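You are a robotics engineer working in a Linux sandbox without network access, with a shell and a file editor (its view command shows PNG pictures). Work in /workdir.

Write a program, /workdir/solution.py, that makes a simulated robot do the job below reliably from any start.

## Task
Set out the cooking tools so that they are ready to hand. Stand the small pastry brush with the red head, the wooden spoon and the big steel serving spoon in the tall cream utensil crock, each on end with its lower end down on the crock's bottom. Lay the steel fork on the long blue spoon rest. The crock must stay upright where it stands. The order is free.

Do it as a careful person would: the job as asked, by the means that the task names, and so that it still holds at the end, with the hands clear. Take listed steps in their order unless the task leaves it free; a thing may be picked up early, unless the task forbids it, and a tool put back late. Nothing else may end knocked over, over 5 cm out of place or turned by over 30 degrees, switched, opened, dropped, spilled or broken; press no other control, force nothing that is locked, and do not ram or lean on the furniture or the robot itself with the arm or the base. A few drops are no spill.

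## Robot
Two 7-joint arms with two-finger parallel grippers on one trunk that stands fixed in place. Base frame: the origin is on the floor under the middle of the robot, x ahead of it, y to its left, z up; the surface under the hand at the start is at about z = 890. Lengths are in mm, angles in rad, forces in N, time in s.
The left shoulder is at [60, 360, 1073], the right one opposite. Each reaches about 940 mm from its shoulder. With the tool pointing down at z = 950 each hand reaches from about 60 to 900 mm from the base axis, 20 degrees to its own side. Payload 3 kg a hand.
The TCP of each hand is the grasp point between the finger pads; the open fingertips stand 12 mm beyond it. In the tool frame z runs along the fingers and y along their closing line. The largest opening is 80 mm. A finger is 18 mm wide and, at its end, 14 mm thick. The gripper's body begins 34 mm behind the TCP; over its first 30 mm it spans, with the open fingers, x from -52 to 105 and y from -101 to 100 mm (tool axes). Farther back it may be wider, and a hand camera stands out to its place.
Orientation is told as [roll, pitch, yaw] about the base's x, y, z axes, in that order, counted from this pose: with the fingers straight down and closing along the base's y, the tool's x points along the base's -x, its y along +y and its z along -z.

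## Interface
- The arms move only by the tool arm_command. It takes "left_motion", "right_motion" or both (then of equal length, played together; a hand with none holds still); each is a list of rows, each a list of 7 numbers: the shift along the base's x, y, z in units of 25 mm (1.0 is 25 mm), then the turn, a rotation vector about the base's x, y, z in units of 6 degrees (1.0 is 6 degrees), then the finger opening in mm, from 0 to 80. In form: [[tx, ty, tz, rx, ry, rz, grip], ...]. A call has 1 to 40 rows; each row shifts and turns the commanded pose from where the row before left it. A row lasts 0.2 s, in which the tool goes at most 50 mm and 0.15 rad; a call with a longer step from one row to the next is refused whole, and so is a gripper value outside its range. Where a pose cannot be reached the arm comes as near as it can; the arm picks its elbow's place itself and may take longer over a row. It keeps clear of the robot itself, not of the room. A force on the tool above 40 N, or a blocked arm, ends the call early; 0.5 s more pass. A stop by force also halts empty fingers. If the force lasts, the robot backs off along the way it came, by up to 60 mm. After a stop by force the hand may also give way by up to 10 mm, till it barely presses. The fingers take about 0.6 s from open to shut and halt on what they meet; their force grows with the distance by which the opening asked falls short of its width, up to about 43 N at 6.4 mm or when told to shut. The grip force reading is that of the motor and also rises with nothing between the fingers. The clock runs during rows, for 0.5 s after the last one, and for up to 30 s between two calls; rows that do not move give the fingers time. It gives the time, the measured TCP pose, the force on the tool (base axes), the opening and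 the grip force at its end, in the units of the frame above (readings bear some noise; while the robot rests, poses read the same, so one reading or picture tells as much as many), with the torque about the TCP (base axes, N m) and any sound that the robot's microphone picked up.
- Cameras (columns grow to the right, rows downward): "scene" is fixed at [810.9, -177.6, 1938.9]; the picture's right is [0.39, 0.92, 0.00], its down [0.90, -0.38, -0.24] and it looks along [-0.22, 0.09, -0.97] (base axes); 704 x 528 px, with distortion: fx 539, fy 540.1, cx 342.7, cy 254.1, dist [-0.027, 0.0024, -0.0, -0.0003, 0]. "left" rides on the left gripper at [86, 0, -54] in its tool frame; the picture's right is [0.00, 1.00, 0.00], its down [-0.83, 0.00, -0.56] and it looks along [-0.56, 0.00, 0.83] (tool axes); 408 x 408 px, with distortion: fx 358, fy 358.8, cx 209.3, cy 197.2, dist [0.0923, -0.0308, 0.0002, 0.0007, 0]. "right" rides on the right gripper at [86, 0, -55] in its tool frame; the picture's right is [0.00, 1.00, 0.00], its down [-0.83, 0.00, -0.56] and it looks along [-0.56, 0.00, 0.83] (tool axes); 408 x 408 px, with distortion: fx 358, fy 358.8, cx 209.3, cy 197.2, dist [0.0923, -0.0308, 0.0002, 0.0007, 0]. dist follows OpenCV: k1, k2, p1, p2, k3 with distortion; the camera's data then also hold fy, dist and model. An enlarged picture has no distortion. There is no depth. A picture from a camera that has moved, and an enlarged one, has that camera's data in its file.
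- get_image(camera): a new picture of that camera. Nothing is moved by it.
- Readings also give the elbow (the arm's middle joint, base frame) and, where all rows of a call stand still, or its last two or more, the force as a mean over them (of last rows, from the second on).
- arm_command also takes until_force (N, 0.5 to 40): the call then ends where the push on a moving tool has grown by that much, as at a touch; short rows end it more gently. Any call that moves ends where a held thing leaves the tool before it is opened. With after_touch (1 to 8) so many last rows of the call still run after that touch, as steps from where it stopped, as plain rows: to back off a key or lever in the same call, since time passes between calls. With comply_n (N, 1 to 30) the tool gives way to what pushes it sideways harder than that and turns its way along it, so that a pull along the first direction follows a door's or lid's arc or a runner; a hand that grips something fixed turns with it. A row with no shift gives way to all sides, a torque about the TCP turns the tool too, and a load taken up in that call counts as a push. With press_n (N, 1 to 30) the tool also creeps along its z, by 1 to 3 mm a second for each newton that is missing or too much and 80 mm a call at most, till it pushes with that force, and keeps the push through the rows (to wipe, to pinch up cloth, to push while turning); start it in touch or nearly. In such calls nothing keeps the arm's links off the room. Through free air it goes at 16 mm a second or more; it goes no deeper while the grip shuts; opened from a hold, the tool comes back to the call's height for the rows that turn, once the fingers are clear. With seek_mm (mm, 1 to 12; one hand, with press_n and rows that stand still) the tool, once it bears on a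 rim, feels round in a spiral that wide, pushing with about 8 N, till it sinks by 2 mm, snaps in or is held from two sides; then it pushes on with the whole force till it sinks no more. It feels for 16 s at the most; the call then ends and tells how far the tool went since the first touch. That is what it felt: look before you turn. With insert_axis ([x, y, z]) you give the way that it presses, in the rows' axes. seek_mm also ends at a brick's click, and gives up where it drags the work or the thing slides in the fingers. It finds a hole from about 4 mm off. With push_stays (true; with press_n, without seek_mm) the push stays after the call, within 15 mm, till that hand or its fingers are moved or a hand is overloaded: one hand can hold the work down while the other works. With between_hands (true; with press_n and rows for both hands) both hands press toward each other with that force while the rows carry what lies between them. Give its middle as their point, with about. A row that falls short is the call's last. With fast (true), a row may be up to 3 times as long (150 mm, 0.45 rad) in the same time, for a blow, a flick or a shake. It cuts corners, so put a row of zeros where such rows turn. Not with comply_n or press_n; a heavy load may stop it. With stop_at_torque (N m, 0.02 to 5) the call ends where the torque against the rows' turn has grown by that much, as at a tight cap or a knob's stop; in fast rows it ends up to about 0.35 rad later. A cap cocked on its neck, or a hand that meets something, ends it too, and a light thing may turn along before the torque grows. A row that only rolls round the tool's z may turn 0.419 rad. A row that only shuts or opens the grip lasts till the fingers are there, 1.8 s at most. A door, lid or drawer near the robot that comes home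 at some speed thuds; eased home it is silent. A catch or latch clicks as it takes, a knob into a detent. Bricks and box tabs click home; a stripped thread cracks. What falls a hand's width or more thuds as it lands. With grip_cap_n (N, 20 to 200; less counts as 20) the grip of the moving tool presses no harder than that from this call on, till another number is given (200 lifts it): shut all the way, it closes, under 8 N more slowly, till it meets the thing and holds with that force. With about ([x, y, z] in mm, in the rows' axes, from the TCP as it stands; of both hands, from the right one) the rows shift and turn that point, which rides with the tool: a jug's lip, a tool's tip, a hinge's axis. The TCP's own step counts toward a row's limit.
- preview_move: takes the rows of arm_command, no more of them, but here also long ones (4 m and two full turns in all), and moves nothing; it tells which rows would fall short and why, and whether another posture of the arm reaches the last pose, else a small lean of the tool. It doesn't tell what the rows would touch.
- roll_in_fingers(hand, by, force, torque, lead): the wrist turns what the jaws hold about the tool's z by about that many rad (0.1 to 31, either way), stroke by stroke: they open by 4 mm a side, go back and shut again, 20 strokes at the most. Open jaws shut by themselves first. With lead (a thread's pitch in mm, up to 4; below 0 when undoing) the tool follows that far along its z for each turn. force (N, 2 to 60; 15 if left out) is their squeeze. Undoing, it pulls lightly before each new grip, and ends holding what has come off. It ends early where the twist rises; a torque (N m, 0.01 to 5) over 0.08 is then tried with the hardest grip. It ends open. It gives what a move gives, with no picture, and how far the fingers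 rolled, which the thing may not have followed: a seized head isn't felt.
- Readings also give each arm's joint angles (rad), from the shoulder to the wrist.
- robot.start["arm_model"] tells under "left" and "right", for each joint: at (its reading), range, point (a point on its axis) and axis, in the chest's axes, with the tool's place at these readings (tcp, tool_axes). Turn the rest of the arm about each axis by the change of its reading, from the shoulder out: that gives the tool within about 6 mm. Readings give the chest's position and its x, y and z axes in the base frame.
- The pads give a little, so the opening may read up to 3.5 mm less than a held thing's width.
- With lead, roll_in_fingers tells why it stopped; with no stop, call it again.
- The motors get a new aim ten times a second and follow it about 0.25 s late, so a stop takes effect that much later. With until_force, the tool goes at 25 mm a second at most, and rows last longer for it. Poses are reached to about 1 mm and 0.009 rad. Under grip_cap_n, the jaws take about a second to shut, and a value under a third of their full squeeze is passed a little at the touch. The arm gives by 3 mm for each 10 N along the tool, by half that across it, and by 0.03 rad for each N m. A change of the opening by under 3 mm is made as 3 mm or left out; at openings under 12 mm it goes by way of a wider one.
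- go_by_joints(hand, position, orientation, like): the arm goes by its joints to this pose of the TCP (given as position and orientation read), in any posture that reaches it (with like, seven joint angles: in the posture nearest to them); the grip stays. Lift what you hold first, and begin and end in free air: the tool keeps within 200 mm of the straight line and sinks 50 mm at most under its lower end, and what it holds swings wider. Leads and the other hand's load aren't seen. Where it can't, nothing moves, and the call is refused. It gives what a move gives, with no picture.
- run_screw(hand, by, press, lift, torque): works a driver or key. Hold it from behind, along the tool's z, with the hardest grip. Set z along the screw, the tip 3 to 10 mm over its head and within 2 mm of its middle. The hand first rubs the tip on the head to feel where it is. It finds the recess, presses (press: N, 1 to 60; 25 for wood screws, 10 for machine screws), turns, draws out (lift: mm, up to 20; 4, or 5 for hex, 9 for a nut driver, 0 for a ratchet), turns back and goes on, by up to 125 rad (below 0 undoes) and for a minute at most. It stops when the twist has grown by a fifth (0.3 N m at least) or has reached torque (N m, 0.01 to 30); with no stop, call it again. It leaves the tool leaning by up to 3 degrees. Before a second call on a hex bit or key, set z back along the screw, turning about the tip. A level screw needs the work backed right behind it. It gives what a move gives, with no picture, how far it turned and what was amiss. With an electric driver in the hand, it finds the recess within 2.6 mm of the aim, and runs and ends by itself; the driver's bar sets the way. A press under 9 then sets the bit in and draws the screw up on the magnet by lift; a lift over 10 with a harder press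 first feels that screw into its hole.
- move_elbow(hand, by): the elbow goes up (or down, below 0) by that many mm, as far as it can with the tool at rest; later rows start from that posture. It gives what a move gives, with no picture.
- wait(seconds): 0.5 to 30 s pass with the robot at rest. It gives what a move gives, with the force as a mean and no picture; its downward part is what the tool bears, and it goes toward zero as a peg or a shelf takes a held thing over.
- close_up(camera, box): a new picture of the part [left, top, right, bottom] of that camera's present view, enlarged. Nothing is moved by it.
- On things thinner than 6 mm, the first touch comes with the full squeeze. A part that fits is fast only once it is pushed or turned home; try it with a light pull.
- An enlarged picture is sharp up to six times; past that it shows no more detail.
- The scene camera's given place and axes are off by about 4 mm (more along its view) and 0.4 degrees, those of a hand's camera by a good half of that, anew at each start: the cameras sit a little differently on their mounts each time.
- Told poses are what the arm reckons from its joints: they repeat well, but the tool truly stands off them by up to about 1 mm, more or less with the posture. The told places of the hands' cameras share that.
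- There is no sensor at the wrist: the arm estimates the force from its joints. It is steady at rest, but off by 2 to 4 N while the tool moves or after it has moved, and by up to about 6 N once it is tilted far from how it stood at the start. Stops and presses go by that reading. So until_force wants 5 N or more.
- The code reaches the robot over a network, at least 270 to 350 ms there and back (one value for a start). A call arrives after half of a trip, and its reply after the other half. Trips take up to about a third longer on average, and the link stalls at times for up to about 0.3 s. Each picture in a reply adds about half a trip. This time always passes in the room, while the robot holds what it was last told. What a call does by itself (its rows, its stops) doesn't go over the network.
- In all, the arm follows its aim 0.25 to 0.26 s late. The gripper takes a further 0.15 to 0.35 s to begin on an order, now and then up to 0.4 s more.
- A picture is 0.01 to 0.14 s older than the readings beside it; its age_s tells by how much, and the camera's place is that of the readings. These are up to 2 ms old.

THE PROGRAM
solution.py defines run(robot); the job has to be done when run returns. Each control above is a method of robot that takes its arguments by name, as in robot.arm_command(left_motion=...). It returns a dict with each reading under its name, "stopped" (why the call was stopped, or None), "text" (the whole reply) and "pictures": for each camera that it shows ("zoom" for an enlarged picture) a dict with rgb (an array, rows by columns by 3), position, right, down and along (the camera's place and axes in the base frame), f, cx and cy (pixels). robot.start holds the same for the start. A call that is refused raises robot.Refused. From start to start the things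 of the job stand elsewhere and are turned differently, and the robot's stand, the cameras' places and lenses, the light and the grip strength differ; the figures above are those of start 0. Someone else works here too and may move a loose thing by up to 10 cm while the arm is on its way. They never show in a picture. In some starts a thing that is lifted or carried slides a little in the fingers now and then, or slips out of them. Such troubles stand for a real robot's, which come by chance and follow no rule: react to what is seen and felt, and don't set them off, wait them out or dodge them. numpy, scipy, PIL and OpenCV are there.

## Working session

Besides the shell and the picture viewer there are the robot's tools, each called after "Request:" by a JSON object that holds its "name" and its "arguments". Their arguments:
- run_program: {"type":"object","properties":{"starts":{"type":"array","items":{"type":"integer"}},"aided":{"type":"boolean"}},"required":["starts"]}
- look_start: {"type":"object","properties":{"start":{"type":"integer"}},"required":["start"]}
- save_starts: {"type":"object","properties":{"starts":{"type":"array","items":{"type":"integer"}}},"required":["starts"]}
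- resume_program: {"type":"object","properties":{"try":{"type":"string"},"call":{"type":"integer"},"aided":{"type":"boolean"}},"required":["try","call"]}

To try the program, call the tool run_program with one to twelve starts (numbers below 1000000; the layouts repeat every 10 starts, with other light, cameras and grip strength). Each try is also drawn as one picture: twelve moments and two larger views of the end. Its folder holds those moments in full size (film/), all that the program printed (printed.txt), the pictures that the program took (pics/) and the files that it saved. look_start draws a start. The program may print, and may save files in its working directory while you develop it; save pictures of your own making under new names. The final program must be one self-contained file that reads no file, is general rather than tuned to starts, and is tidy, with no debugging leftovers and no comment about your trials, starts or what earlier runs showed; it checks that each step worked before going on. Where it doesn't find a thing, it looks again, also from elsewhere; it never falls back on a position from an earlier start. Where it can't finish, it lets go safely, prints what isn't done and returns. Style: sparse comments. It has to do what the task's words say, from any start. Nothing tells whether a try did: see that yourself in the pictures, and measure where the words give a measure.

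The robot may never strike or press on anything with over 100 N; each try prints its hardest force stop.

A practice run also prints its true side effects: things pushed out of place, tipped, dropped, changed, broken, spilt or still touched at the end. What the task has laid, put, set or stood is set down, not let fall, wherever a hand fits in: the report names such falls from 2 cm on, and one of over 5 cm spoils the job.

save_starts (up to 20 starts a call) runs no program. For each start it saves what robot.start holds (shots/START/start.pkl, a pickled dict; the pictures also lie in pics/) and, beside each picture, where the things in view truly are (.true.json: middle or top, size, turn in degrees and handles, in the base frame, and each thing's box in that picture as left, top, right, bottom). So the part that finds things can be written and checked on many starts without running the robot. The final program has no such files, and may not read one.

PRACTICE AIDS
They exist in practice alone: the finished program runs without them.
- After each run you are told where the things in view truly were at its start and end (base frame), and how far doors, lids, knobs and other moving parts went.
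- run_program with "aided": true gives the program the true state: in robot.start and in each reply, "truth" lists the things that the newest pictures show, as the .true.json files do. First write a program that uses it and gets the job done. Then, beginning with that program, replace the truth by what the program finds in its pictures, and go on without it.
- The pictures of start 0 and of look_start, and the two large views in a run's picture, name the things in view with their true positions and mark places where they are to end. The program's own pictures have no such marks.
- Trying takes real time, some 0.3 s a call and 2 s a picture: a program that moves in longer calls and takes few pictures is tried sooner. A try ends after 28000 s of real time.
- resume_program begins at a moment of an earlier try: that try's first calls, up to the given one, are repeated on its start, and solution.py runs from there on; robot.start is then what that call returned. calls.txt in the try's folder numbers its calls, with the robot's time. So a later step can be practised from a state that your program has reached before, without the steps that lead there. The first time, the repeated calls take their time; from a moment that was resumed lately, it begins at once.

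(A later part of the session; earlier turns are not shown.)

```bash
mkdir -p /workdir/dev; cd /workdir; cat > dev/base.py <<'EOF'
import numpy as np, cv2, pickle, time
from scipy.spatial.transform import Rotation as Rot
R0=np.diag([-1.,1.,-1.])
def rot(v): return Rot.from_rotvec(v).as_matrix()
class Bot:
    def __init__(s,robot):
        s.r=robot; s.last=robot.start; s.grip={'left':80.,'right':80.}; s.n=0
    def pose(s,h):
        return np.array(s.last[h+'_position']), Rot.from_euler('xyz',s.last[h+'_orientation']).as_matrix()@R0
    def rows(s,h,p,R,step=40,turn=.13):
        p0,Ra=s.pose(h); d=np.array(p)-p0; w=Rot.from_matrix(R@Ra.T).as_rotvec()
        n=int(max(1,np.ceil(np.linalg.norm(d)/step),np.ceil(np.linalg.norm(w)/turn)))
        return [[*map(float,d/n/25),*map(float,np.degrees(w)/n/6),s.grip[h]]]*n
    def go(s,h,p,R,step=40,**k):
        rows=s.rows(h,p,R,step)
        for i in range(0,len(rows),40):
            s.last=s.r.arm_command(**{h+'_motion':rows[i:i+40]},**k)
        return s.last
    def save(s,name,rep):
        pickle.dump(rep,open(f'{name}.pkl','wb'))
def yawR(a,pitch=0): return rot([0,0,np.radians(a)])@rot([0,np.radians(pitch),0])@R0
EOF
cat > dev/e1.py <<'EOF'
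def run(robot):
    b=Bot(robot)
    import os; print(os.getcwd(), os.listdir('.'), os.path.exists('/workdir/dev'), os.cpu_count())
    T={t['name']:t for t in robot.start['truth']} if isinstance(robot.start['truth'],list) else robot.start['truth']
    print(T)
    r=b.go('left',[350,650,1200],yawR(40)); print(r['text'], r.keys(), r.get('pictures',{}).keys())
    r=b.go('right',[350,-650,1200],yawR(-40)); print(r['text'])
    r=robot.get_image(camera='scene'); print(r['text'], r.keys()); b.save('scene',r)
    for t in r['truth']:
        if t['name'] in ('pastry brush','wooden spoon','serving spoon','fork','spoon rest','utensil crock'):
            l,tp,rr,bt=t['box']
            z=robot.close_up(camera='scene',box=[l-10,tp-10,rr+10,bt+10]); b.save('z_'+t['name'].replace(' ','_'),z)
            print(z['text'],{k:(v if k!='rgb' else v.shape) for k,v in z['pictures']['zoom'].items()})
    T={t['name']:t for t in r['truth']}
    print(robot.preview_move(right_motion=[[20,20,0,0,0,0,80],[10,0,0,0,0,0,80]]))
    for name,h in (('fork','right'),('wooden spoon','right'),('spoon rest','right'),('pastry brush','left'),('serving spoon','left')):
        c=np.array(T[name]['centre'])
        for k,(dz,pitch) in enumerate(((250,15),(150,0))):
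            if name=='spoon rest': pitch=-5
            R=yawR(0,pitch); al=R@np.array([-.56,0,.83])
            cam=c-al*(dz+54)/-al[2]; p=cam-R@np.array([86,0,-54])
            b.go(h,p,R)
            z=robot.get_image(camera=h); b.save(f'h{k}_'+name.replace(' ','_'),z); print(name,p,b.pose(h)[0])
        b.go(h,b.pose(h)[0]+[-50,0,150],yawR(0))
        if name=='spoon rest': b.go('right',[350,-650,1200],yawR(-40))
EOF
cat dev/base.py dev/e1.py > solution.py
```

```text
(no output)
```

Request:
{"name": "run_program", "arguments": {"starts": [0], "aided": true}}

```text
start 0: the program crashed; ended at 7 s after 3 calls; force stops 0; side effects: none; picture: runs/002_start0/film.png
truly, at the start (base frame, mm): pastry brush middle [568.0, 36.0, 896.0], turned -179.0 degrees; crock top [770.0, 40.0, 900.0], turned -90.0 degrees; wooden spoon middle [624.0, -176.0, 898.0], turned 93.0 degrees; serving spoon middle [499.0, 346.0, 901.0], turned 90.0 degrees; fork middle [465.0, -124.0, 901.0], turned -140.0 degrees; spoon rest middle [821.0, -148.0, 904.0], turned -123.0 degrees; courgette slice middle [775.0, 275.0, 902.0], turned -90.0 degrees; courgette slice middle [776.0, 344.0, 906.0], turned -90.0 degrees; courgette slice middle [782.0, 263.0, 906.0], turned -90.0 degrees; courgette slice middle [772.0, 358.0, 905.0], turned -90.0 degrees; courgette slice middle [768.0, 371.0, 905.0], turned -90.0 degrees; courgette slice middle [789.0, 250.0, 906.0], turned -90.0 degrees; courgette slice middle [765.0, 385.0, 902.0], turned -90.0 degrees; courgette slice middle [795.0, 237.0, 906.0], turned -90.0 degrees; plastic board middle [800.0, 290.0, 895.0], turned -88.0 degrees; courgette slice middle [841.0, 307.0, 906.0], turned -89.0 degrees
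truly, at the end (base frame, mm): pastry brush middle [568.0, 36.0, 896.0], turned -179.0 degrees; crock top [770.0, 40.0, 900.0], turned -90.0 degrees; wooden spoon middle [624.0, -176.0, 898.0], turned 93.0 degrees; serving spoon middle [499.0, 346.0, 901.0], turned 90.0 degrees; fork middle [465.0, -124.0, 901.0], turned -140.0 degrees; spoon rest middle [821.0, -148.0, 904.0], turned -123.0 degrees
 'foot_top_z': [890.0, 901.0]}}
clock: 3.1
left_position: [350.2, 650.2, 1199.9]
left_orientation: [0.002, -0.004, 0.695]
left_wrist_force: [0.6, -0.6, 0.3]
left_moment: [0.15, -0.01, -0.14]
left_grip_width: 80.0
left_gripper_force: 0.1
left_joint angles: [-0.314, -0.517, -0.374, 2.215, -0.185, 1.412, 0.082]
left_elbow: [-34.0, 361.0, 1386.1]
right_position: [540.9, -283.6, 1130.8]
right_orientation: [0.0, 0.0, 0.0]
right_wrist_force: [-1.1, -0.3, 0.3]
right_moment: [-0.01, -0.05, 0.01]
right_grip_width: 80.0
right_gripper_force: 0.0
right_joint angles: [0.073, -0.222, 0.079, 2.161, 0.019, 1.203, 0.141]
right_elbow: [70.0, -353.1, 1399.1]
left joints allow a turn about the tool's z of: [4.538, -2.269]
chest position: [0.1, 0.1, 1073.1]
chest axes: [[1.0, 0.0001, -0.0001], [-0.0001, 1.0, 0.0], [0.0001, 0.0, 1.0]] dict_keys(['stopped', 'text', 'clock', 'left_position', 'left_orientation', 'left_wrist_force', 'left_moment', 'left_grip_width', 'left_gripper_force', 'left_joint angles', 'left_elbow', 'right_position', 'right_orientation', 'right_wrist_force', 'right_moment', 'right_grip_width', 'right_gripper_force', 'right_joint angles', 'right_elbow', "left joints allow a turn about the tool's z of", 'chest position', 'chest axes', 'truth', 'pictures']) dict_keys([])
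clock: 6.2
left_position: [350.3, 649.6, 1199.3]
left_orientation: [0.0, -0.004, 0.695]
left_wrist_force: [0.1, 0.2, -0.4]
left_moment: [-0.03, 0.0, -0.04]
left_grip_width: 80.0
left_gripper_force: 0.1
left_joint angles: [-0.314, -0.518, -0.372, 2.217, -0.183, 1.41, 0.084]
left_elbow: [-34.0, 361.0, 1386.1]
right_position: [348.6, -650.6, 1200.1]
right_orientation: [0.005, 0.0, -0.7]
right_wrist_force: [0.2, 1.0, -0.2]
right_moment: [-0.15, 0.2, 0.04]
right_grip_width: 80.0
right_gripper_force: 0.1
right_joint angles: [-0.346, -0.511, -0.354, 2.215, -0.168, 1.414, 0.068]
right_elbow: [-32.0, -357.0, 1386.0]
right joints allow a turn about the tool's z of: [2.269, -4.538]
chest position: [-0.0, 0.3, 1073.1]
chest axes: [[1.0, -0.0001, 0.0], [0.0001, 1.0, -0.0001], [0.0, 0.0001, 1.0]]
taken dict_keys(['stopped', 'text', 'taken', 'truth', 'pictures'])
Traceback (most recent call last):
  File "solution.py", line 32, in run
    l,tp,rr,bt=t['box']
               ~^^^^^^^
KeyError: 'box'
```

```bash
cd /workdir; ls -R runs/002_start0; head -c 600 runs/002_start0/printed.txt; cat runs/002_start0/calls.txt; python3 -c "
import pickle
for t in pickle.load(open('runs/002_start0/scene.pkl','rb'))['truth']: print(t)"
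```

```text
runs/002_start0:
calls.txt
film
film.png
pics
printed.txt
scene.pkl
solution.py

runs/002_start0/film:
00_0s.png
01_0s.png
02_6s.png
03_6s.png
04_6s.png
05_6s.png
06_7s.png
07_7s.png
08_7s.png
09_7s.png
10_7s.png
11_7s.png

runs/002_start0/pics:
000_left.json
000_left.png
000_right.json
000_right.png
000_scene.json
000_scene.png
004_scene.json
004_scene.png
/workdir/runs/002_start0 ['.link', 'solution.py', 'printed.txt', 'pics'] True 2
{'pastry brush': {'name': 'pastry brush', 'centre': [568.0, 36.0, 896.0], 'size': [206.0, 36.0, 11.0], 'yaw': -179.0, 'tilt': 0, 'foot_top_z': [890.0, 901.0], 'handles': [[607.0, 37.0, 895.0]]}, 'crock': {'name': 'crock', 'top': [770.0, 40.0, 900.0], 'size': [80.0, 80.0], 'yaw': -90.0}, 'wooden spoon': {'name': 'wooden spoon', 'centre': [624.0, -176.0, 898.0], 'size': [279.0, 48.0, 16.0], 'yaw': 93.0, 'tilt': 0, 'foot_top_z': [890.0, 906.0], 'handles': [[627.0, -231.0, 896.0]]}, 'serving spoon': {'name': 'serving s1 3.1 s arm_command
2 6.2 s arm_command
3 6.5 s get_image
{'name': 'pastry brush', 'centre': [568.0, 36.0, 896.0], 'size': [206.0, 36.0, 11.0], 'yaw': -179.0, 'tilt': 0, 'foot_top_z': [890.0, 901.0], 'handles': [[607.0, 37.0, 895.0]]}
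{'name': 'crock', 'top': [770.0, 40.0, 900.0], 'size': [80.0, 80.0], 'yaw': -90.0}
{'name': 'wooden spoon', 'centre': [624.0, -176.0, 898.0], 'size': [279.0, 48.0, 16.0], 'yaw': 93.0, 'tilt': 0, 'foot_top_z': [890.0, 906.0], 'handles': [[627.0, -231.0, 896.0]]}
{'name': 'serving spoon', 'centre': [499.0, 346.0, 901.0], 'size': [268.0, 57.0, 21.0], 'yaw': 90.0, 'tilt': 0, 'foot_top_z': [890.0, 912.0], 'handles': [[499.0, 309.0, 900.0]]}
{'name': 'fork', 'centre': [465.0, -124.0, 901.0], 'size': [195.0, 25.0, 22.0], 'yaw': -140.0, 'tilt': 0, 'foot_top_z': [890.0, 912.0], 'handles': [[486.0, -106.0, 897.0]]}
{'name': 'spoon rest', 'centre': [821.0, -148.0, 904.0], 'size': [198.0, 85.0, 28.0], 'yaw': -123.0, 'tilt': 0, 'foot_top_z': [890.0, 918.0]}
```

```bash
cd /workdir; cat >> dev/base.py <<'EOF'
def project(c,P):
    d=np.asarray(P,float)-c['position']; z=d@c['along']; x=d@c['right']/z; y=d@c['down']/z
    k=c.get('dist')
    if k is not None:
        r=x*x+y*y; g=1+k[0]*r+k[1]*r*r+k[4]*r**3
        x,y=x*g+2*k[2]*x*y+k[3]*(r+2*x*x),y*g+k[2]*(r+2*y*y)+2*k[3]*x*y
    return np.stack([c['cx']+c['f']*x,c['cy']+c.get('fy',c['f'])*y],-1)
EOF
python3 - <<'EOF'
s=open('/workdir/dev/e1.py').read()
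s=s.replace("'utensil crock'):","'crock'):")
s=s.replace("l,tp,rr,bt=t['box']","u,v=project(r['pictures']['scene'],t.get('centre') or np.array(t['top'])+[0,0,80]); w=max(t['size'])*.27+10; l,tp,rr,bt=[int(a) for a in (u-w,v-w,u+w,v+w)]")
s=s.replace("    print(T)\n","")
open('/workdir/dev/e1.py','w').write(s)
EOF
cat dev/base.py dev/e1.py > solution.py
```

```text
(no output)
```

Request:
{"name": "run_program", "arguments": {"starts": [0], "aided": true}}

```text
start 0: the program ran to its end; ended at 55 s after 36 calls; force stops 0; side effects: none; picture: runs/003_start0/film.png
truly, at the start (base frame, mm): pastry brush middle [568.0, 36.0, 896.0], turned -179.0 degrees; crock top [770.0, 40.0, 900.0], turned -90.0 degrees; wooden spoon middle [624.0, -176.0, 898.0], turned 93.0 degrees; serving spoon middle [499.0, 346.0, 901.0], turned 90.0 degrees; fork middle [465.0, -124.0, 901.0], turned -140.0 degrees; spoon rest middle [821.0, -148.0, 904.0], turned -123.0 degrees; courgette slice middle [775.0, 275.0, 902.0], turned -90.0 degrees; courgette slice middle [776.0, 344.0, 906.0], turned -90.0 degrees; courgette slice middle [782.0, 263.0, 906.0], turned -90.0 degrees; courgette slice middle [772.0, 358.0, 905.0], turned -90.0 degrees; courgette slice middle [768.0, 371.0, 905.0], turned -90.0 degrees; courgette slice middle [789.0, 250.0, 906.0], turned -90.0 degrees; courgette slice middle [765.0, 385.0, 902.0], turned -90.0 degrees; courgette slice middle [795.0, 237.0, 906.0], turned -90.0 degrees; plastic board middle [800.0, 290.0, 895.0], turned -88.0 degrees; courgette slice middle [841.0, 307.0, 906.0], turned -89.0 degrees
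truly, at the end (base frame, mm): pastry brush middle [568.0, 36.0, 896.0], turned -179.0 degrees; crock top [770.0, 40.0, 900.0], turned -90.0 degrees; wooden spoon middle [624.0, -176.0, 898.0], turned 93.0 degrees; serving spoon middle [499.0, 346.0, 901.0], turned 90.0 degrees; fork middle [465.0, -124.0, 901.0], turned -140.0 degrees; spoon rest middle [821.0, -148.0, 904.0], turned -123.0 degrees
truly, parts that move: kitchen scale tare button slides from 0 (shut) to 2 (open) mm: -0 at the start, -0 to -0 on the way, -0 at the end
long': array([-0.217 ,  0.0909, -0.9719]), 'f': 1936.7, 'cx': 503.9, 'cy': 417.3, 'age_s': 0.105, 'rgb': (525, 704, 3)}
3.58 times; it has an f, cx and cy of its own {'position': array([ 810.9, -177.6, 1938.9]), 'right': array([0.3864, 0.9223, 0.    ]), 'down': array([ 0.8965, -0.3755, -0.2353]), 'along': array([-0.217 ,  0.0909, -0.9719]), 'f': 1929.9, 'cx': 294.9, 'cy': -200.0, 'age_s': 0.135, 'rgb': (525, 704, 3)}
{'stopped': None, 'text': 'right hand would fall short: row 1, 2 (row 1: the arm is stretched; short by 111.0 mm and 0.0 rad; no clear posture reaches the last pose from here)', 'right hand would fall short': 'row 1, 2 (row 1: the arm is stretched; short by 111.0 mm and 0.0 rad; no clear posture reaches the last pose from here)', 'truth': [{'name': 'pastry brush', 'centre': [568.0, 36.0, 896.0], 'size': [206.0, 36.0, 11.0], 'yaw': -179.0, 'tilt': 0, 'foot_top_z': [890.0, 901.0], 'handles': [[607.0, 37.0, 895.0]]}, {'name': 'crock', 'top': [770.0, 40.0, 900.0], 'size': [80.0, 80.0], 'yaw': -90.0}, {'name': 'wooden spoon', 'centre': [624.0, -176.0, 898.0], 'size': [279.0, 48.0, 16.0], 'yaw': 93.0, 'tilt': 0, 'foot_top_z': [890.0, 906.0], 'handles': [[627.0, -231.0, 896.0]]}, {'name': 'serving spoon', 'centre': [499.0, 346.0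, 901.0], 'size': [268.0, 57.0, 21.0], 'yaw': 90.0, 'tilt': 0, 'foot_top_z': [890.0, 912.0], 'handles': [[499.0, 309.0, 900.0]]}, {'name': 'fork', 'centre': [465.0, -124.0, 901.0], 'size': [195.0, 25.0, 22.0], 'yaw': -140.0, 'tilt': 0, 'foot_top_z': [890.0, 912.0], 'handles': [[486.0, -106.0, 897.0]]}, {'name': 'spoon rest', 'centre': [821.0, -148.0, 904.0], 'size': [198.0, 85.0, 28.0], 'yaw': -123.0, 'tilt': 0, 'foot_top_z': [890.0, 918.0]}], 'pictures': {}}
fork [ 429.37332969 -124.         1130.5815675 ] [ 428.9 -126.  1130. ]
fork [ 413.36144578 -124.         1051.        ] [ 413.7 -123.2 1050.8]
wooden spoon [ 588.37332969 -176.         1127.5815675 ] [ 589.  -175.8 1128. ]
wooden spoon [ 572.36144578 -176.         1048.        ] [ 572.3 -175.9 1047.5]
spoon rest [ 665.13897957 -148.         1161.70088018] [ 665.9 -146.8 1161.6]
spoon rest [ 746.13903699 -148.         1061.70088018] [ 745.7 -148.4 1062.7]
pastry brush [ 532.37332969   36.         1125.5815675 ] [ 532.2   36.6 1126. ]
pastry brush [ 516.36144578   36.         1046.        ] [ 516.8   35.2 1045.4]
serving spoon [ 463.37332969  346.         1130.5815675 ] [ 464.2  346.3 1131.3]
serving spoon [ 447.36144578  346.         1051.        ] [ 447.6  345.  1050.6]
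```

```bash
cd /workdir; ls runs/003_start0 runs/003_start0/pics; python3 -c "
import pickle,cv2,numpy as np
d='runs/003_start0/'
N=['pastry_brush','wooden_spoon','serving_spoon','fork','spoon_rest','crock']
a=[pickle.load(open(d+'z_'+n+'.pkl','rb'))['pictures']['zoom']['rgb'][:525] for n in N]
print([x.shape for x in a])
a=[cv2.resize(x,(704,525)) for x in a]
cv2.imwrite('v/a.png',np.vstack([np.hstack(a[0:2]),np.hstack(a[2:4]),np.hstack(a[4:6])])[...,::-1])
N=['pastry_brush','wooden_spoon','serving_spoon','fork','spoon_rest']
rows=[np.hstack([list(pickle.load(open(d+f'h{k}_'+n+'.pkl','rb'))['pictures'].values())[0]['rgb'] for n in N]) for k in (0,1)]
cv2.imwrite('v/b.png',np.vstack(rows)[...,::-1])
"
```

```text
runs/003_start0:
calls.txt
film
film.png
h0_fork.pkl
h0_pastry_brush.pkl
h0_serving_spoon.pkl
h0_spoon_rest.pkl
h0_wooden_spoon.pkl
h1_fork.pkl
h1_pastry_brush.pkl
h1_serving_spoon.pkl
h1_spoon_rest.pkl
h1_wooden_spoon.pkl
pics
printed.txt
scene.pkl
solution.py
z_crock.pkl
z_fork.pkl
z_pastry_brush.pkl
z_serving_spoon.pkl
z_spoon_rest.pkl
z_wooden_spoon.pkl

runs/003_start0/pics:
000_left.json
000_left.png
000_right.json
000_right.png
000_scene.json
000_scene.png
004_scene.json
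004_scene.png
005_zoom.json
005_zoom.png
006_zoom.json
006_zoom.png
007_zoom.json
007_zoom.png
008_zoom.json
008_zoom.png
009_zoom.json
009_zoom.png
010_zoom.json
010_zoom.png
014_right.json
014_right.png
016_right.json
016_right.png
020_right.json
020_right.png
022_right.json
022_right.png
026_right.json
026_right.png
028_right.json
028_right.png
034_left.json
034_left.png
036_left.json
036_left.png
040_left.json
040_left.png
042_left.json
042_left.png
[(525, 704, 3), (525, 704, 3), (525, 704, 3), (525, 704, 3), (525, 704, 3), (525, 704, 3)]
```

View /workdir/v/a.png

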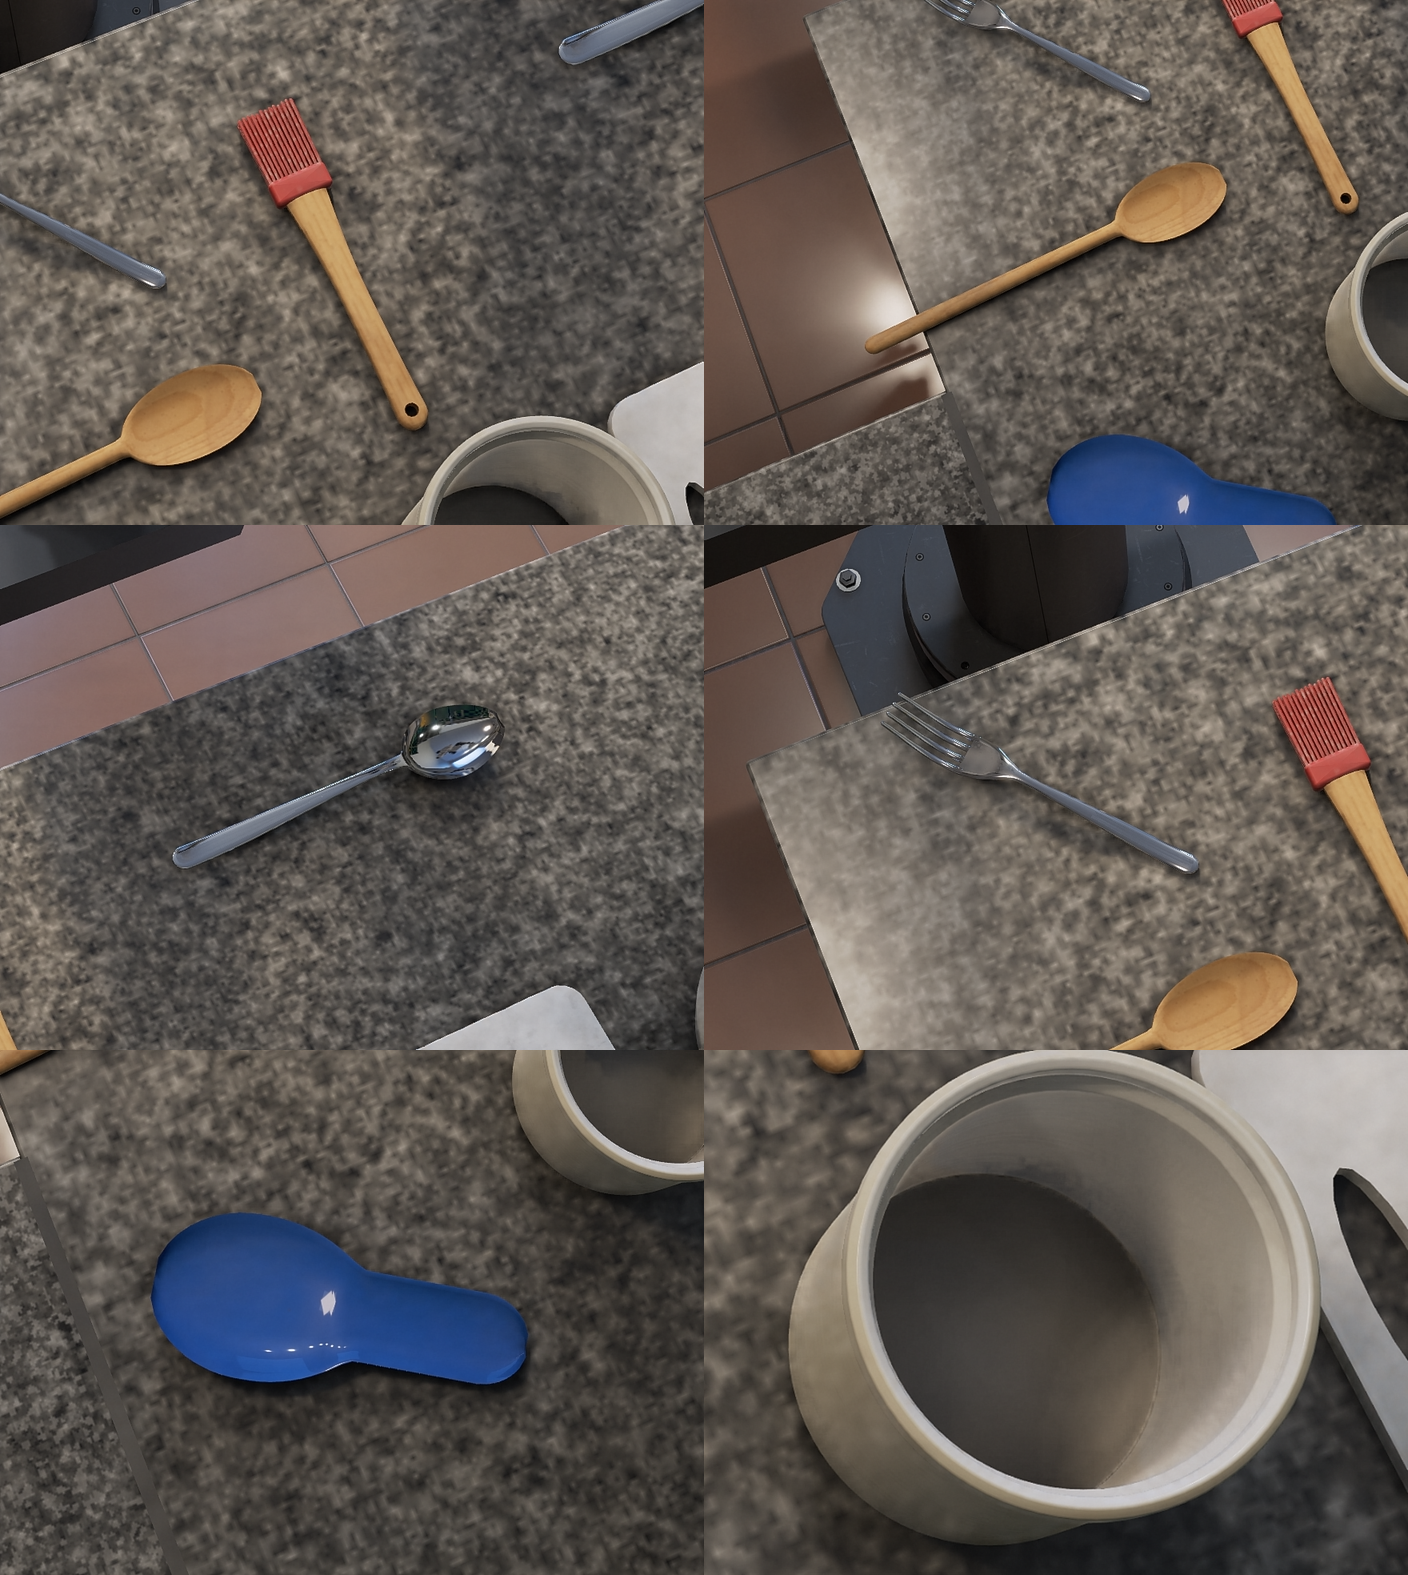

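View /workdir/v/b.png

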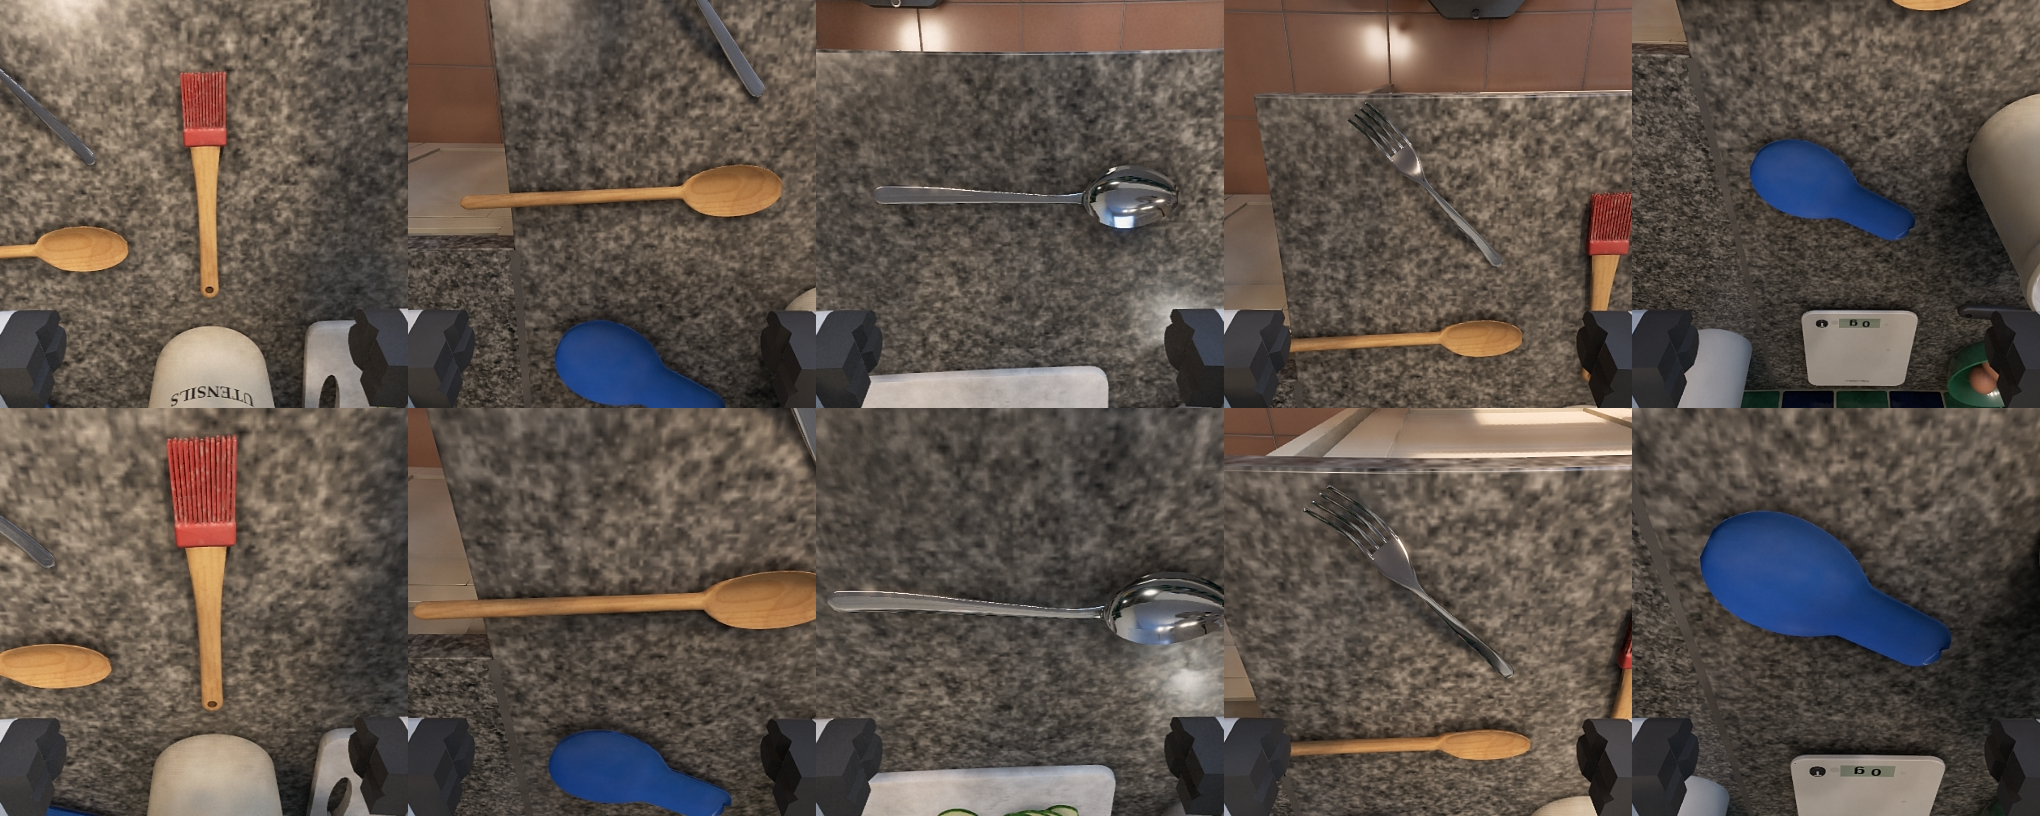

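View /workdir/runs/003_start0/film.png

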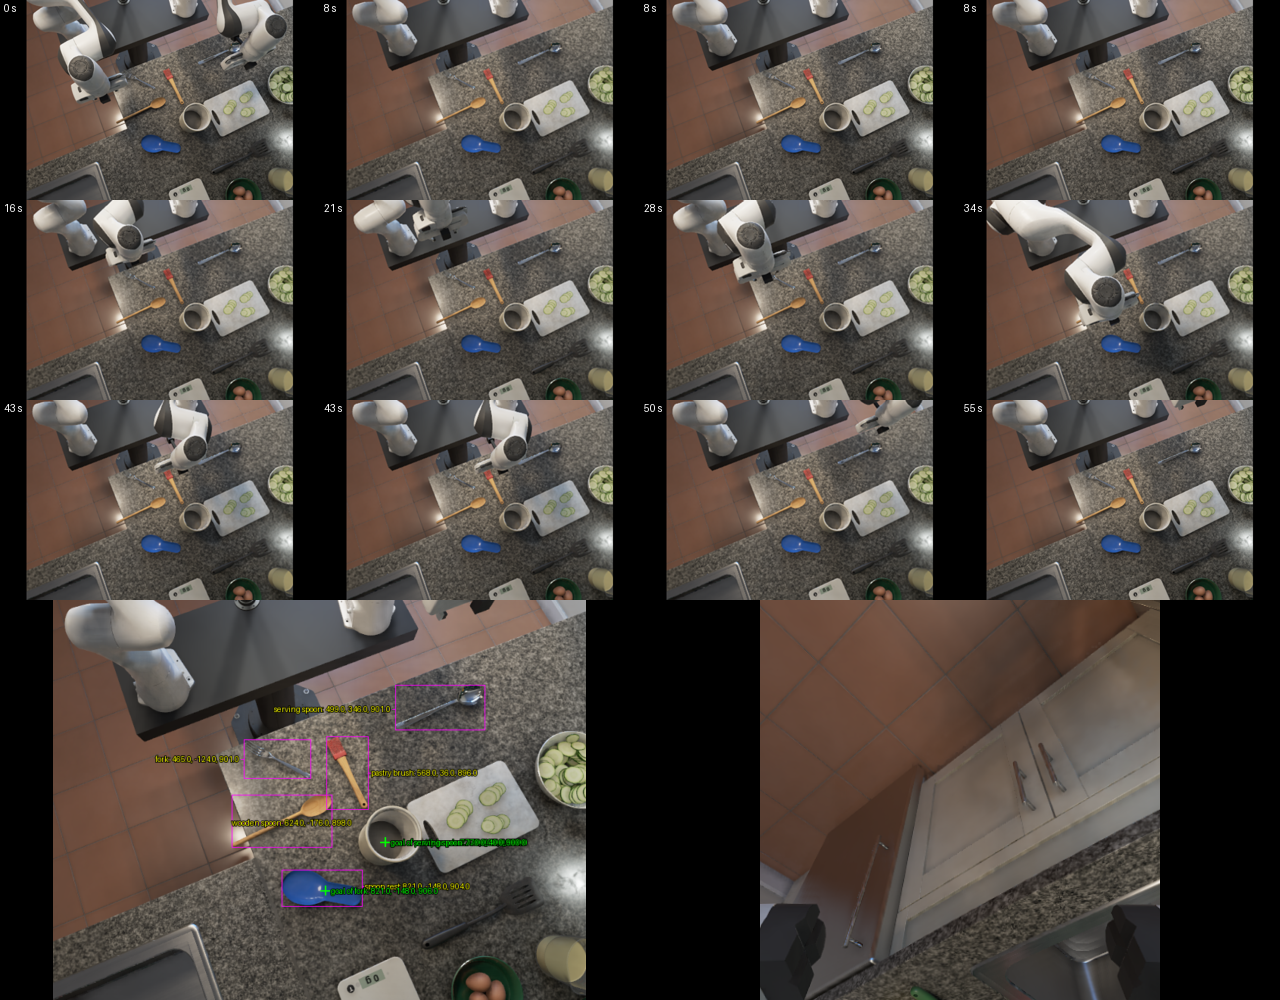

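```bash
cd /workdir; cat > dev/e2.py <<'EOF'
def zoomat(robot,cam,P,half):
    c=robot.start['pictures']['scene']; u,v=project(c,P); w=half*c['f']/((np.array(P)-c['position'])@c['along'])
    return robot.close_up(camera='scene',box=[int(a) for a in (u-w,v-.75*w,u+w,v+.75*w)])
def graspR(yaw,tilt):
    # tool +x along the horizontal direction yaw, fingers leaning toward it
    return rot([0,0,yaw+np.pi])@rot([0,tilt,0])@R0
def joints(b,h,p,R,like=None):
    k={} if like is None else {'like':list(like)}
    b.last=b.r.go_by_joints(hand=h,position=[float(a) for a in p],orientation=[float(a) for a in Rot.from_matrix(R@R0).as_euler('xyz')],**k)
    print(b.last['text'])
def setgrip(b,h,g,**k):
    b.grip[h]=g; b.last=b.r.arm_command(**{h+'_motion':[[0,0,0,0,0,0,g]]*3},**k); print('grip',b.last[h+'_grip_width'],b.last[h+'_gripper_force'])
def run(robot):
    b=Bot(robot)
    T={t['name']:t for t in robot.start['truth']}
    b.go('left',[450,600,1200],yawR(30))
    # the rest from low angles
    c=np.array(T['spoon rest']['centre'])
    for k,(yaw,pitch,dist) in enumerate(((-33,-35,230),(-33,-20,200),(20,-35,230),(0,-5,200))):
        R=yawR(yaw,pitch); al=R@np.array([-.56,0,.83]); p=c-al*dist-R@np.array([86,0,-54])
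        b.go('right',p+[0,0,60],R); b.go('right',p,R); print(p,b.pose('right')[0])
        b.save(f'rest{k}',robot.close_up(camera='right',box=[30,30,380,380]))
    b.go('right',[550,-250,1200],yawR(0))
    b.go('right',[350,-650,1200],yawR(-40))
    sc=robot.start['pictures']['scene']['position']
    def show(h,P,az,name):
        y=(sc-P)/np.linalg.norm(sc-P); z=np.array([np.cos(az),np.sin(az),0]); z-=y*(z@y); z/=np.linalg.norm(z)
        R=np.stack([np.cross(y,z),y,z],1)
        b.go(h,P,R); print(b.last['text'])
        b.save(name,zoomat(robot,'scene',P-z*30,170))
    show('left',np.array([720,200,1250.]),-.3,'hand_side')
    setgrip(b,'left',0)
    b.save('hand_side2',zoomat(robot,'scene',b.pose('left')[0],80))
    b.go('left',[720,200,1250],yawR(-15,-90))
    b.save('hand_top',zoomat(robot,'scene',b.pose('left')[0]-[40,0,0],170))
    b.go('left',[550,300,1150],yawR(0))
    setgrip(b,'left',40)
    for name,L,h in (('serving spoon',172,'left'),('pastry brush',20,'left'),('fork',90,'left')):
        t=T[name]; a=np.radians(t['yaw']); u=np.array([np.cos(a),np.sin(a),0])
        g=np.array(t['centre'])+u*(L-t['size'][0]/2); g[2]=903
        R=graspR(a+np.pi if np.cos(a)>-.3 else a,0)
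        b.go(h,g+[0,0,200],R); b.go(h,g+[0,0,15],R)
        r=b.go(h,g-[0,0,6],R,step=3,until_force=6); print(r['text'])
        b.go(h,g,R); setgrip(b,h,0)
        b.save('held_'+name[:4],robot.get_image(camera=h))
        b.go(h,g+[0,0,330],R)
        show(h,np.array([680,150,1280.]),-.3,'prof_'+name[:4])
        print([x for x in robot.get_image(camera='scene')['truth'] if x['name']==name])
        b.go(h,g+[0,0,330],R); b.go(h,g+[0,0,15],R); b.go(h,g+[0,0,1],R,step=5); setgrip(b,h,40); b.go(h,g+[0,0,250],R)
EOF
cat dev/base.py dev/e2.py > solution.py
```

```text
(no output)
```

Request:
{"name": "run_program", "arguments": {"starts": [0], "aided": true}}

```text
start 0: the program ran to its end; ended at 136 s after 68 calls; force stops 1, the hardest at 78 N; side effects: none; picture: runs/004_start0/film.png
truly, at the start (base frame, mm): pastry brush middle [568.0, 36.0, 896.0], turned -179.0 degrees; crock top [770.0, 40.0, 900.0], turned -90.0 degrees; wooden spoon middle [624.0, -176.0, 898.0], turned 93.0 degrees; serving spoon middle [499.0, 346.0, 901.0], turned 90.0 degrees; fork middle [465.0, -124.0, 901.0], turned -140.0 degrees; spoon rest middle [821.0, -148.0, 904.0], turned -123.0 degrees; courgette slice middle [775.0, 275.0, 902.0], turned -90.0 degrees; courgette slice middle [776.0, 344.0, 906.0], turned -90.0 degrees; courgette slice middle [782.0, 263.0, 906.0], turned -90.0 degrees; courgette slice middle [772.0, 358.0, 905.0], turned -90.0 degrees; courgette slice middle [768.0, 371.0, 905.0], turned -90.0 degrees; courgette slice middle [789.0, 250.0, 906.0], turned -90.0 degrees; courgette slice middle [765.0, 385.0, 902.0], turned -90.0 degrees; courgette slice middle [795.0, 237.0, 906.0], turned -90.0 degrees; plastic board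 middle [800.0, 290.0, 895.0], turned -88.0 degrees; courgette slice middle [841.0, 307.0, 906.0], turned -89.0 degrees
truly, at the end (base frame, mm): pastry brush middle [568.0, 36.0, 896.0], turned -179.0 degrees; crock top [767.0, 40.0, 900.0], turned -94.0 degrees; wooden spoon middle [624.0, -176.0, 898.0], turned 93.0 degrees; serving spoon middle [498.0, 461.0, 901.0], turned 93.0 degrees; fork middle [465.0, -124.0, 901.0], turned -140.0 degrees; spoon rest middle [821.0, -148.0, 904.0], turned -123.0 degrees; utensil crock middle [767.0, 40.0, 970.0], turned -94.0 degrees
truly, parts that move: kitchen scale tare button slides from 0 (shut) to 2 (open) mm: -0 at the start, -0 to -0 on the way, -0 at the end
.475, -0.113, 2.215, -0.056, 1.403, -0.033]
right_elbow: [-3.1, -325.0, 1391.1]
left joints allow a turn about the tool's z of: [3.491, -3.142]
chest position: [0.1, 0.1, 1073.1]
chest axes: [[1.0, 0.0, -0.0001], [0.0, 1.0, 0.0], [0.0001, 0.0, 1.0]]
stops so far: 1, the hardest at 78 N
[{'name': 'pastry brush', 'centre': [709.0, 222.0, 1309.0], 'size': [206.0, 36.0, 11.0], 'yaw': 73.0, 'tilt': 74, 'foot_top_z': [1252.0, 1365.0], 'handles': [[700.0, 188.0, 1294.0]]}]
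grip 39.7 0.2
clock: 109.7
left_position: [470.5, -119.0, 902.2]
left_orientation: [0.0, 0.0, 0.696]
left_wrist_force: [-0.4, 0.1, 0.7]
left_moment: [0.06, -0.01, -0.13]
left_grip_width: 39.7
left_gripper_force: 0.0
left_joint angles: [-1.623, -0.583, 2.421, 1.88, 0.497, 0.866, 1.244]
left_elbow: [126.1, 137.0, 1303.1]
right_position: [350.0, -649.3, 1200.3]
right_orientation: [-0.003, 0.003, -0.7]
right_wrist_force: [0.5, 0.4, 1.1]
right_moment: [-0.08, 0.12, -0.03]
right_grip_width: 80.0
right_gripper_force: 0.0
right_joint angles: [-0.641, -0.475, -0.115, 2.215, -0.056, 1.403, -0.033]
right_elbow: [-3.1, -325.0, 1391.1]
left joints allow a turn about the tool's z of: [5.061, -1.047]
chest position: [-0.0, 0.1, 1073.1]
chest axes: [[1.0, 0.0, 0.0], [0.0, 1.0, 0.0], [0.0, 0.0, 1.0]]
stops so far: 1, the hardest at 78 N
stopped in row 7 (left hand): the force on the tool changed by as much as was asked; the commanded pose now lies on the row's line, as far along as the tool got
grip 6.5 42.6
clock: 121.4
left_position: [679.8, 149.8, 1279.3]
left_orientation: [1.276, 0.387, -1.873]
left_wrist_force: [0.6, -1.2, 1.3]
left_moment: [0.07, 0.49, -0.13]
left_grip_width: 6.5
left_gripper_force: 42.7
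left_joint angles: [-1.51, 0.297, 1.869, 1.969, -1.915, 0.265, -0.279]
left_elbow: [142.9, 424.0, 1381.9]
right_position: [350.0, -649.2, 1200.3]
right_orientation: [-0.003, 0.003, -0.7]
right_wrist_force: [-1.1, -0.3, -1.8]
right_moment: [0.14, -0.07, 0.01]
right_grip_width: 80.0
right_gripper_force: 0.0
right_joint angles: [-0.641, -0.475, -0.115, 2.215, -0.056, 1.403, -0.033]
right_elbow: [-3.1, -325.0, 1391.1]
left joints allow a turn about the tool's z of: [3.491, -3.142]
chest position: [-0.0, 0.2, 1073.1]
chest axes: [[1.0, 0.0, 0.0], [0.0, 1.0, -0.0001], [0.0, 0.0001, 1.0]]
stops so far: 1, the hardest at 78 N
[{'name': 'fork', 'centre': [684.0, 156.0, 1281.0], 'size': [195.0, 25.0, 22.0], 'yaw': 73.0, 'tilt': 74, 'foot_top_z': [1231.0, 1332.0], 'handles': [[680.0, 131.0, 1270.0]]}]
grip 39.4 0.0
```

```bash
cd /workdir; grep -v -E "^(right_|chest|left_(wrist|moment|elbow|gripper|orient)|left joints)" runs/004_start0/printed.txt | cut -c1-250; python3 -c "
import pickle,cv2,numpy as np
d='runs/004_start0/'
def L(n): return cv2.resize(list(pickle.load(open(d+n+'.pkl','rb'))['pictures'].values())[0]['rgb'],(704,528))
a=[L(n) for n in ['hand_side','hand_side2','hand_top','prof_serv','prof_past','prof_fork']]
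cv2.imwrite('v/a.png',np.vstack([np.hstack(a[0:2]),np.hstack(a[2:4]),np.hstack(a[4:6])])[...,::-1])
def L(n): return list(pickle.load(open(d+n+'.pkl','rb'))['pictures'].values())[0]['rgb']
a=[L(n) for n in ['rest0','rest1','rest2','rest3','held_serv','held_past','held_fork','held_fork']]; print([x.shape for x in a])
cv2.imwrite('v/b.png',np.vstack([np.hstack(a[0:4]),np.hstack(a[4:8])])[...,::-1])
"
```

```text
[725.74184981 -86.13863395 991.59284339] [ 728.6  -83.7 1023.4]
[ 768.38326434 -113.83029233 1000.3530498 ] [ 769.4 -116.5 1001.7]
[ 714.26753051 -186.84744192  991.59284339] [ 714.9 -186.   991.7]
[ 785.33749466 -148.         1013.30775687] [ 785.6 -147.3 1013.1]
clock: 29.6
left_position: [718.7, 199.0, 1249.3]
left_grip_width: 80.0
left_joint angles: [-0.087, 0.059, 0.278, 1.754, -2.704, 0.016, 0.651]
stops so far: 1, the hardest at 78 N
grip 0.0 32.8
grip 40.0 0.1
clock: 51.0
left_position: [499.2, 383.8, 902.4]
left_grip_width: 40.0
left_joint angles: [-1.717, 0.202, 1.616, 2.585, -0.356, 0.593, 1.766]
stops so far: 1, the hardest at 78 N
stopped in row 8 (left hand): the force on the tool changed by as much as was asked; the commanded pose now lies on the row's line, as far along as the tool got
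grip 0.0 33.4
clock: 59.5
left_position: [552.0, 318.6, 1245.2]
left_grip_width: 0.0
left_joint angles: [-2.852, 0.346, 2.838, 2.063, 0.353, 1.234, 2.075]
left hand out of reach, approached as far as the arm can: row 7 (row 7: joint 1, 3, 7 at its end (1 is at the shoulder); short by 15.0 mm and 0.14 rad)
stops so far: 1, the hardest at 78 N
[{'name': 'serving spoon', 'centre': [541.0, 336.0, 1231.0], 'size': [268.0, 57.0, 21.0], 'yaw': 125.0, 'tilt': 54, 'foot_top_z': [1115.0, 1347.0], 'handles': [[554.0, 318.0, 1261.0]]}]
grip 40.0 0.2
clock: 78.4
left_position: [651.1, 37.0, 902.4]
left_grip_width: 40.0
left_joint angles: [-2.082, -0.688, 2.48, 1.684, 0.499, 0.946, 0.229]
stops so far: 1, the hardest at 78 N
stopped in row 8 (left hand): the force on the tool changed by as much as was asked; the commanded pose now lies on the row's line, as far along as the tool got
grip 16.7 43.1
clock: 89.3
left_position: [680.8, 149.7, 1278.4]
left_grip_width: 16.7
left_joint angles: [-1.815, 0.124, 2.08, 1.937, -1.89, 0.117, -0.173]
stops so far: 1, the hardest at 78 N
[{'name': 'pastry brush', 'centre': [709.0, 222.0, 1309.0], 'size': [206.0, 36.0, 11.0], 'yaw': 73.0, 'tilt': 74, 'foot_top_z': [1252.0, 1365.0], 'handles': [[700.0, 188.0, 1294.0]]}]
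grip 39.7 0.2
clock: 109.7
left_position: [470.5, -119.0, 902.2]
left_grip_width: 39.7
left_joint angles: [-1.623, -0.583, 2.421, 1.88, 0.497, 0.866, 1.244]
stops so far: 1, the hardest at 78 N
stopped in row 7 (left hand): the force on the tool changed by as much as was asked; the commanded pose now lies on the row's line, as far along as the tool got
grip 6.5 42.6
clock: 121.4
left_position: [679.8, 149.8, 1279.3]
left_grip_width: 6.5
left_joint angles: [-1.51, 0.297, 1.869, 1.969, -1.915, 0.265, -0.279]
stops so far: 1, the hardest at 78 N
[{'name': 'fork', 'centre': [684.0, 156.0, 1281.0], 'size': [195.0, 25.0, 22.0], 'yaw': 73.0, 'tilt': 74, 'foot_top_z': [1231.0, 1332.0], 'handles': [[680.0, 131.0, 1270.0]]}]
grip 39.4 0.0
[(408, 408, 3), (408, 408, 3), (408, 408, 3), (408, 408, 3), (408, 408, 3), (408, 408, 3), (408, 408, 3), (408, 408, 3)]
```

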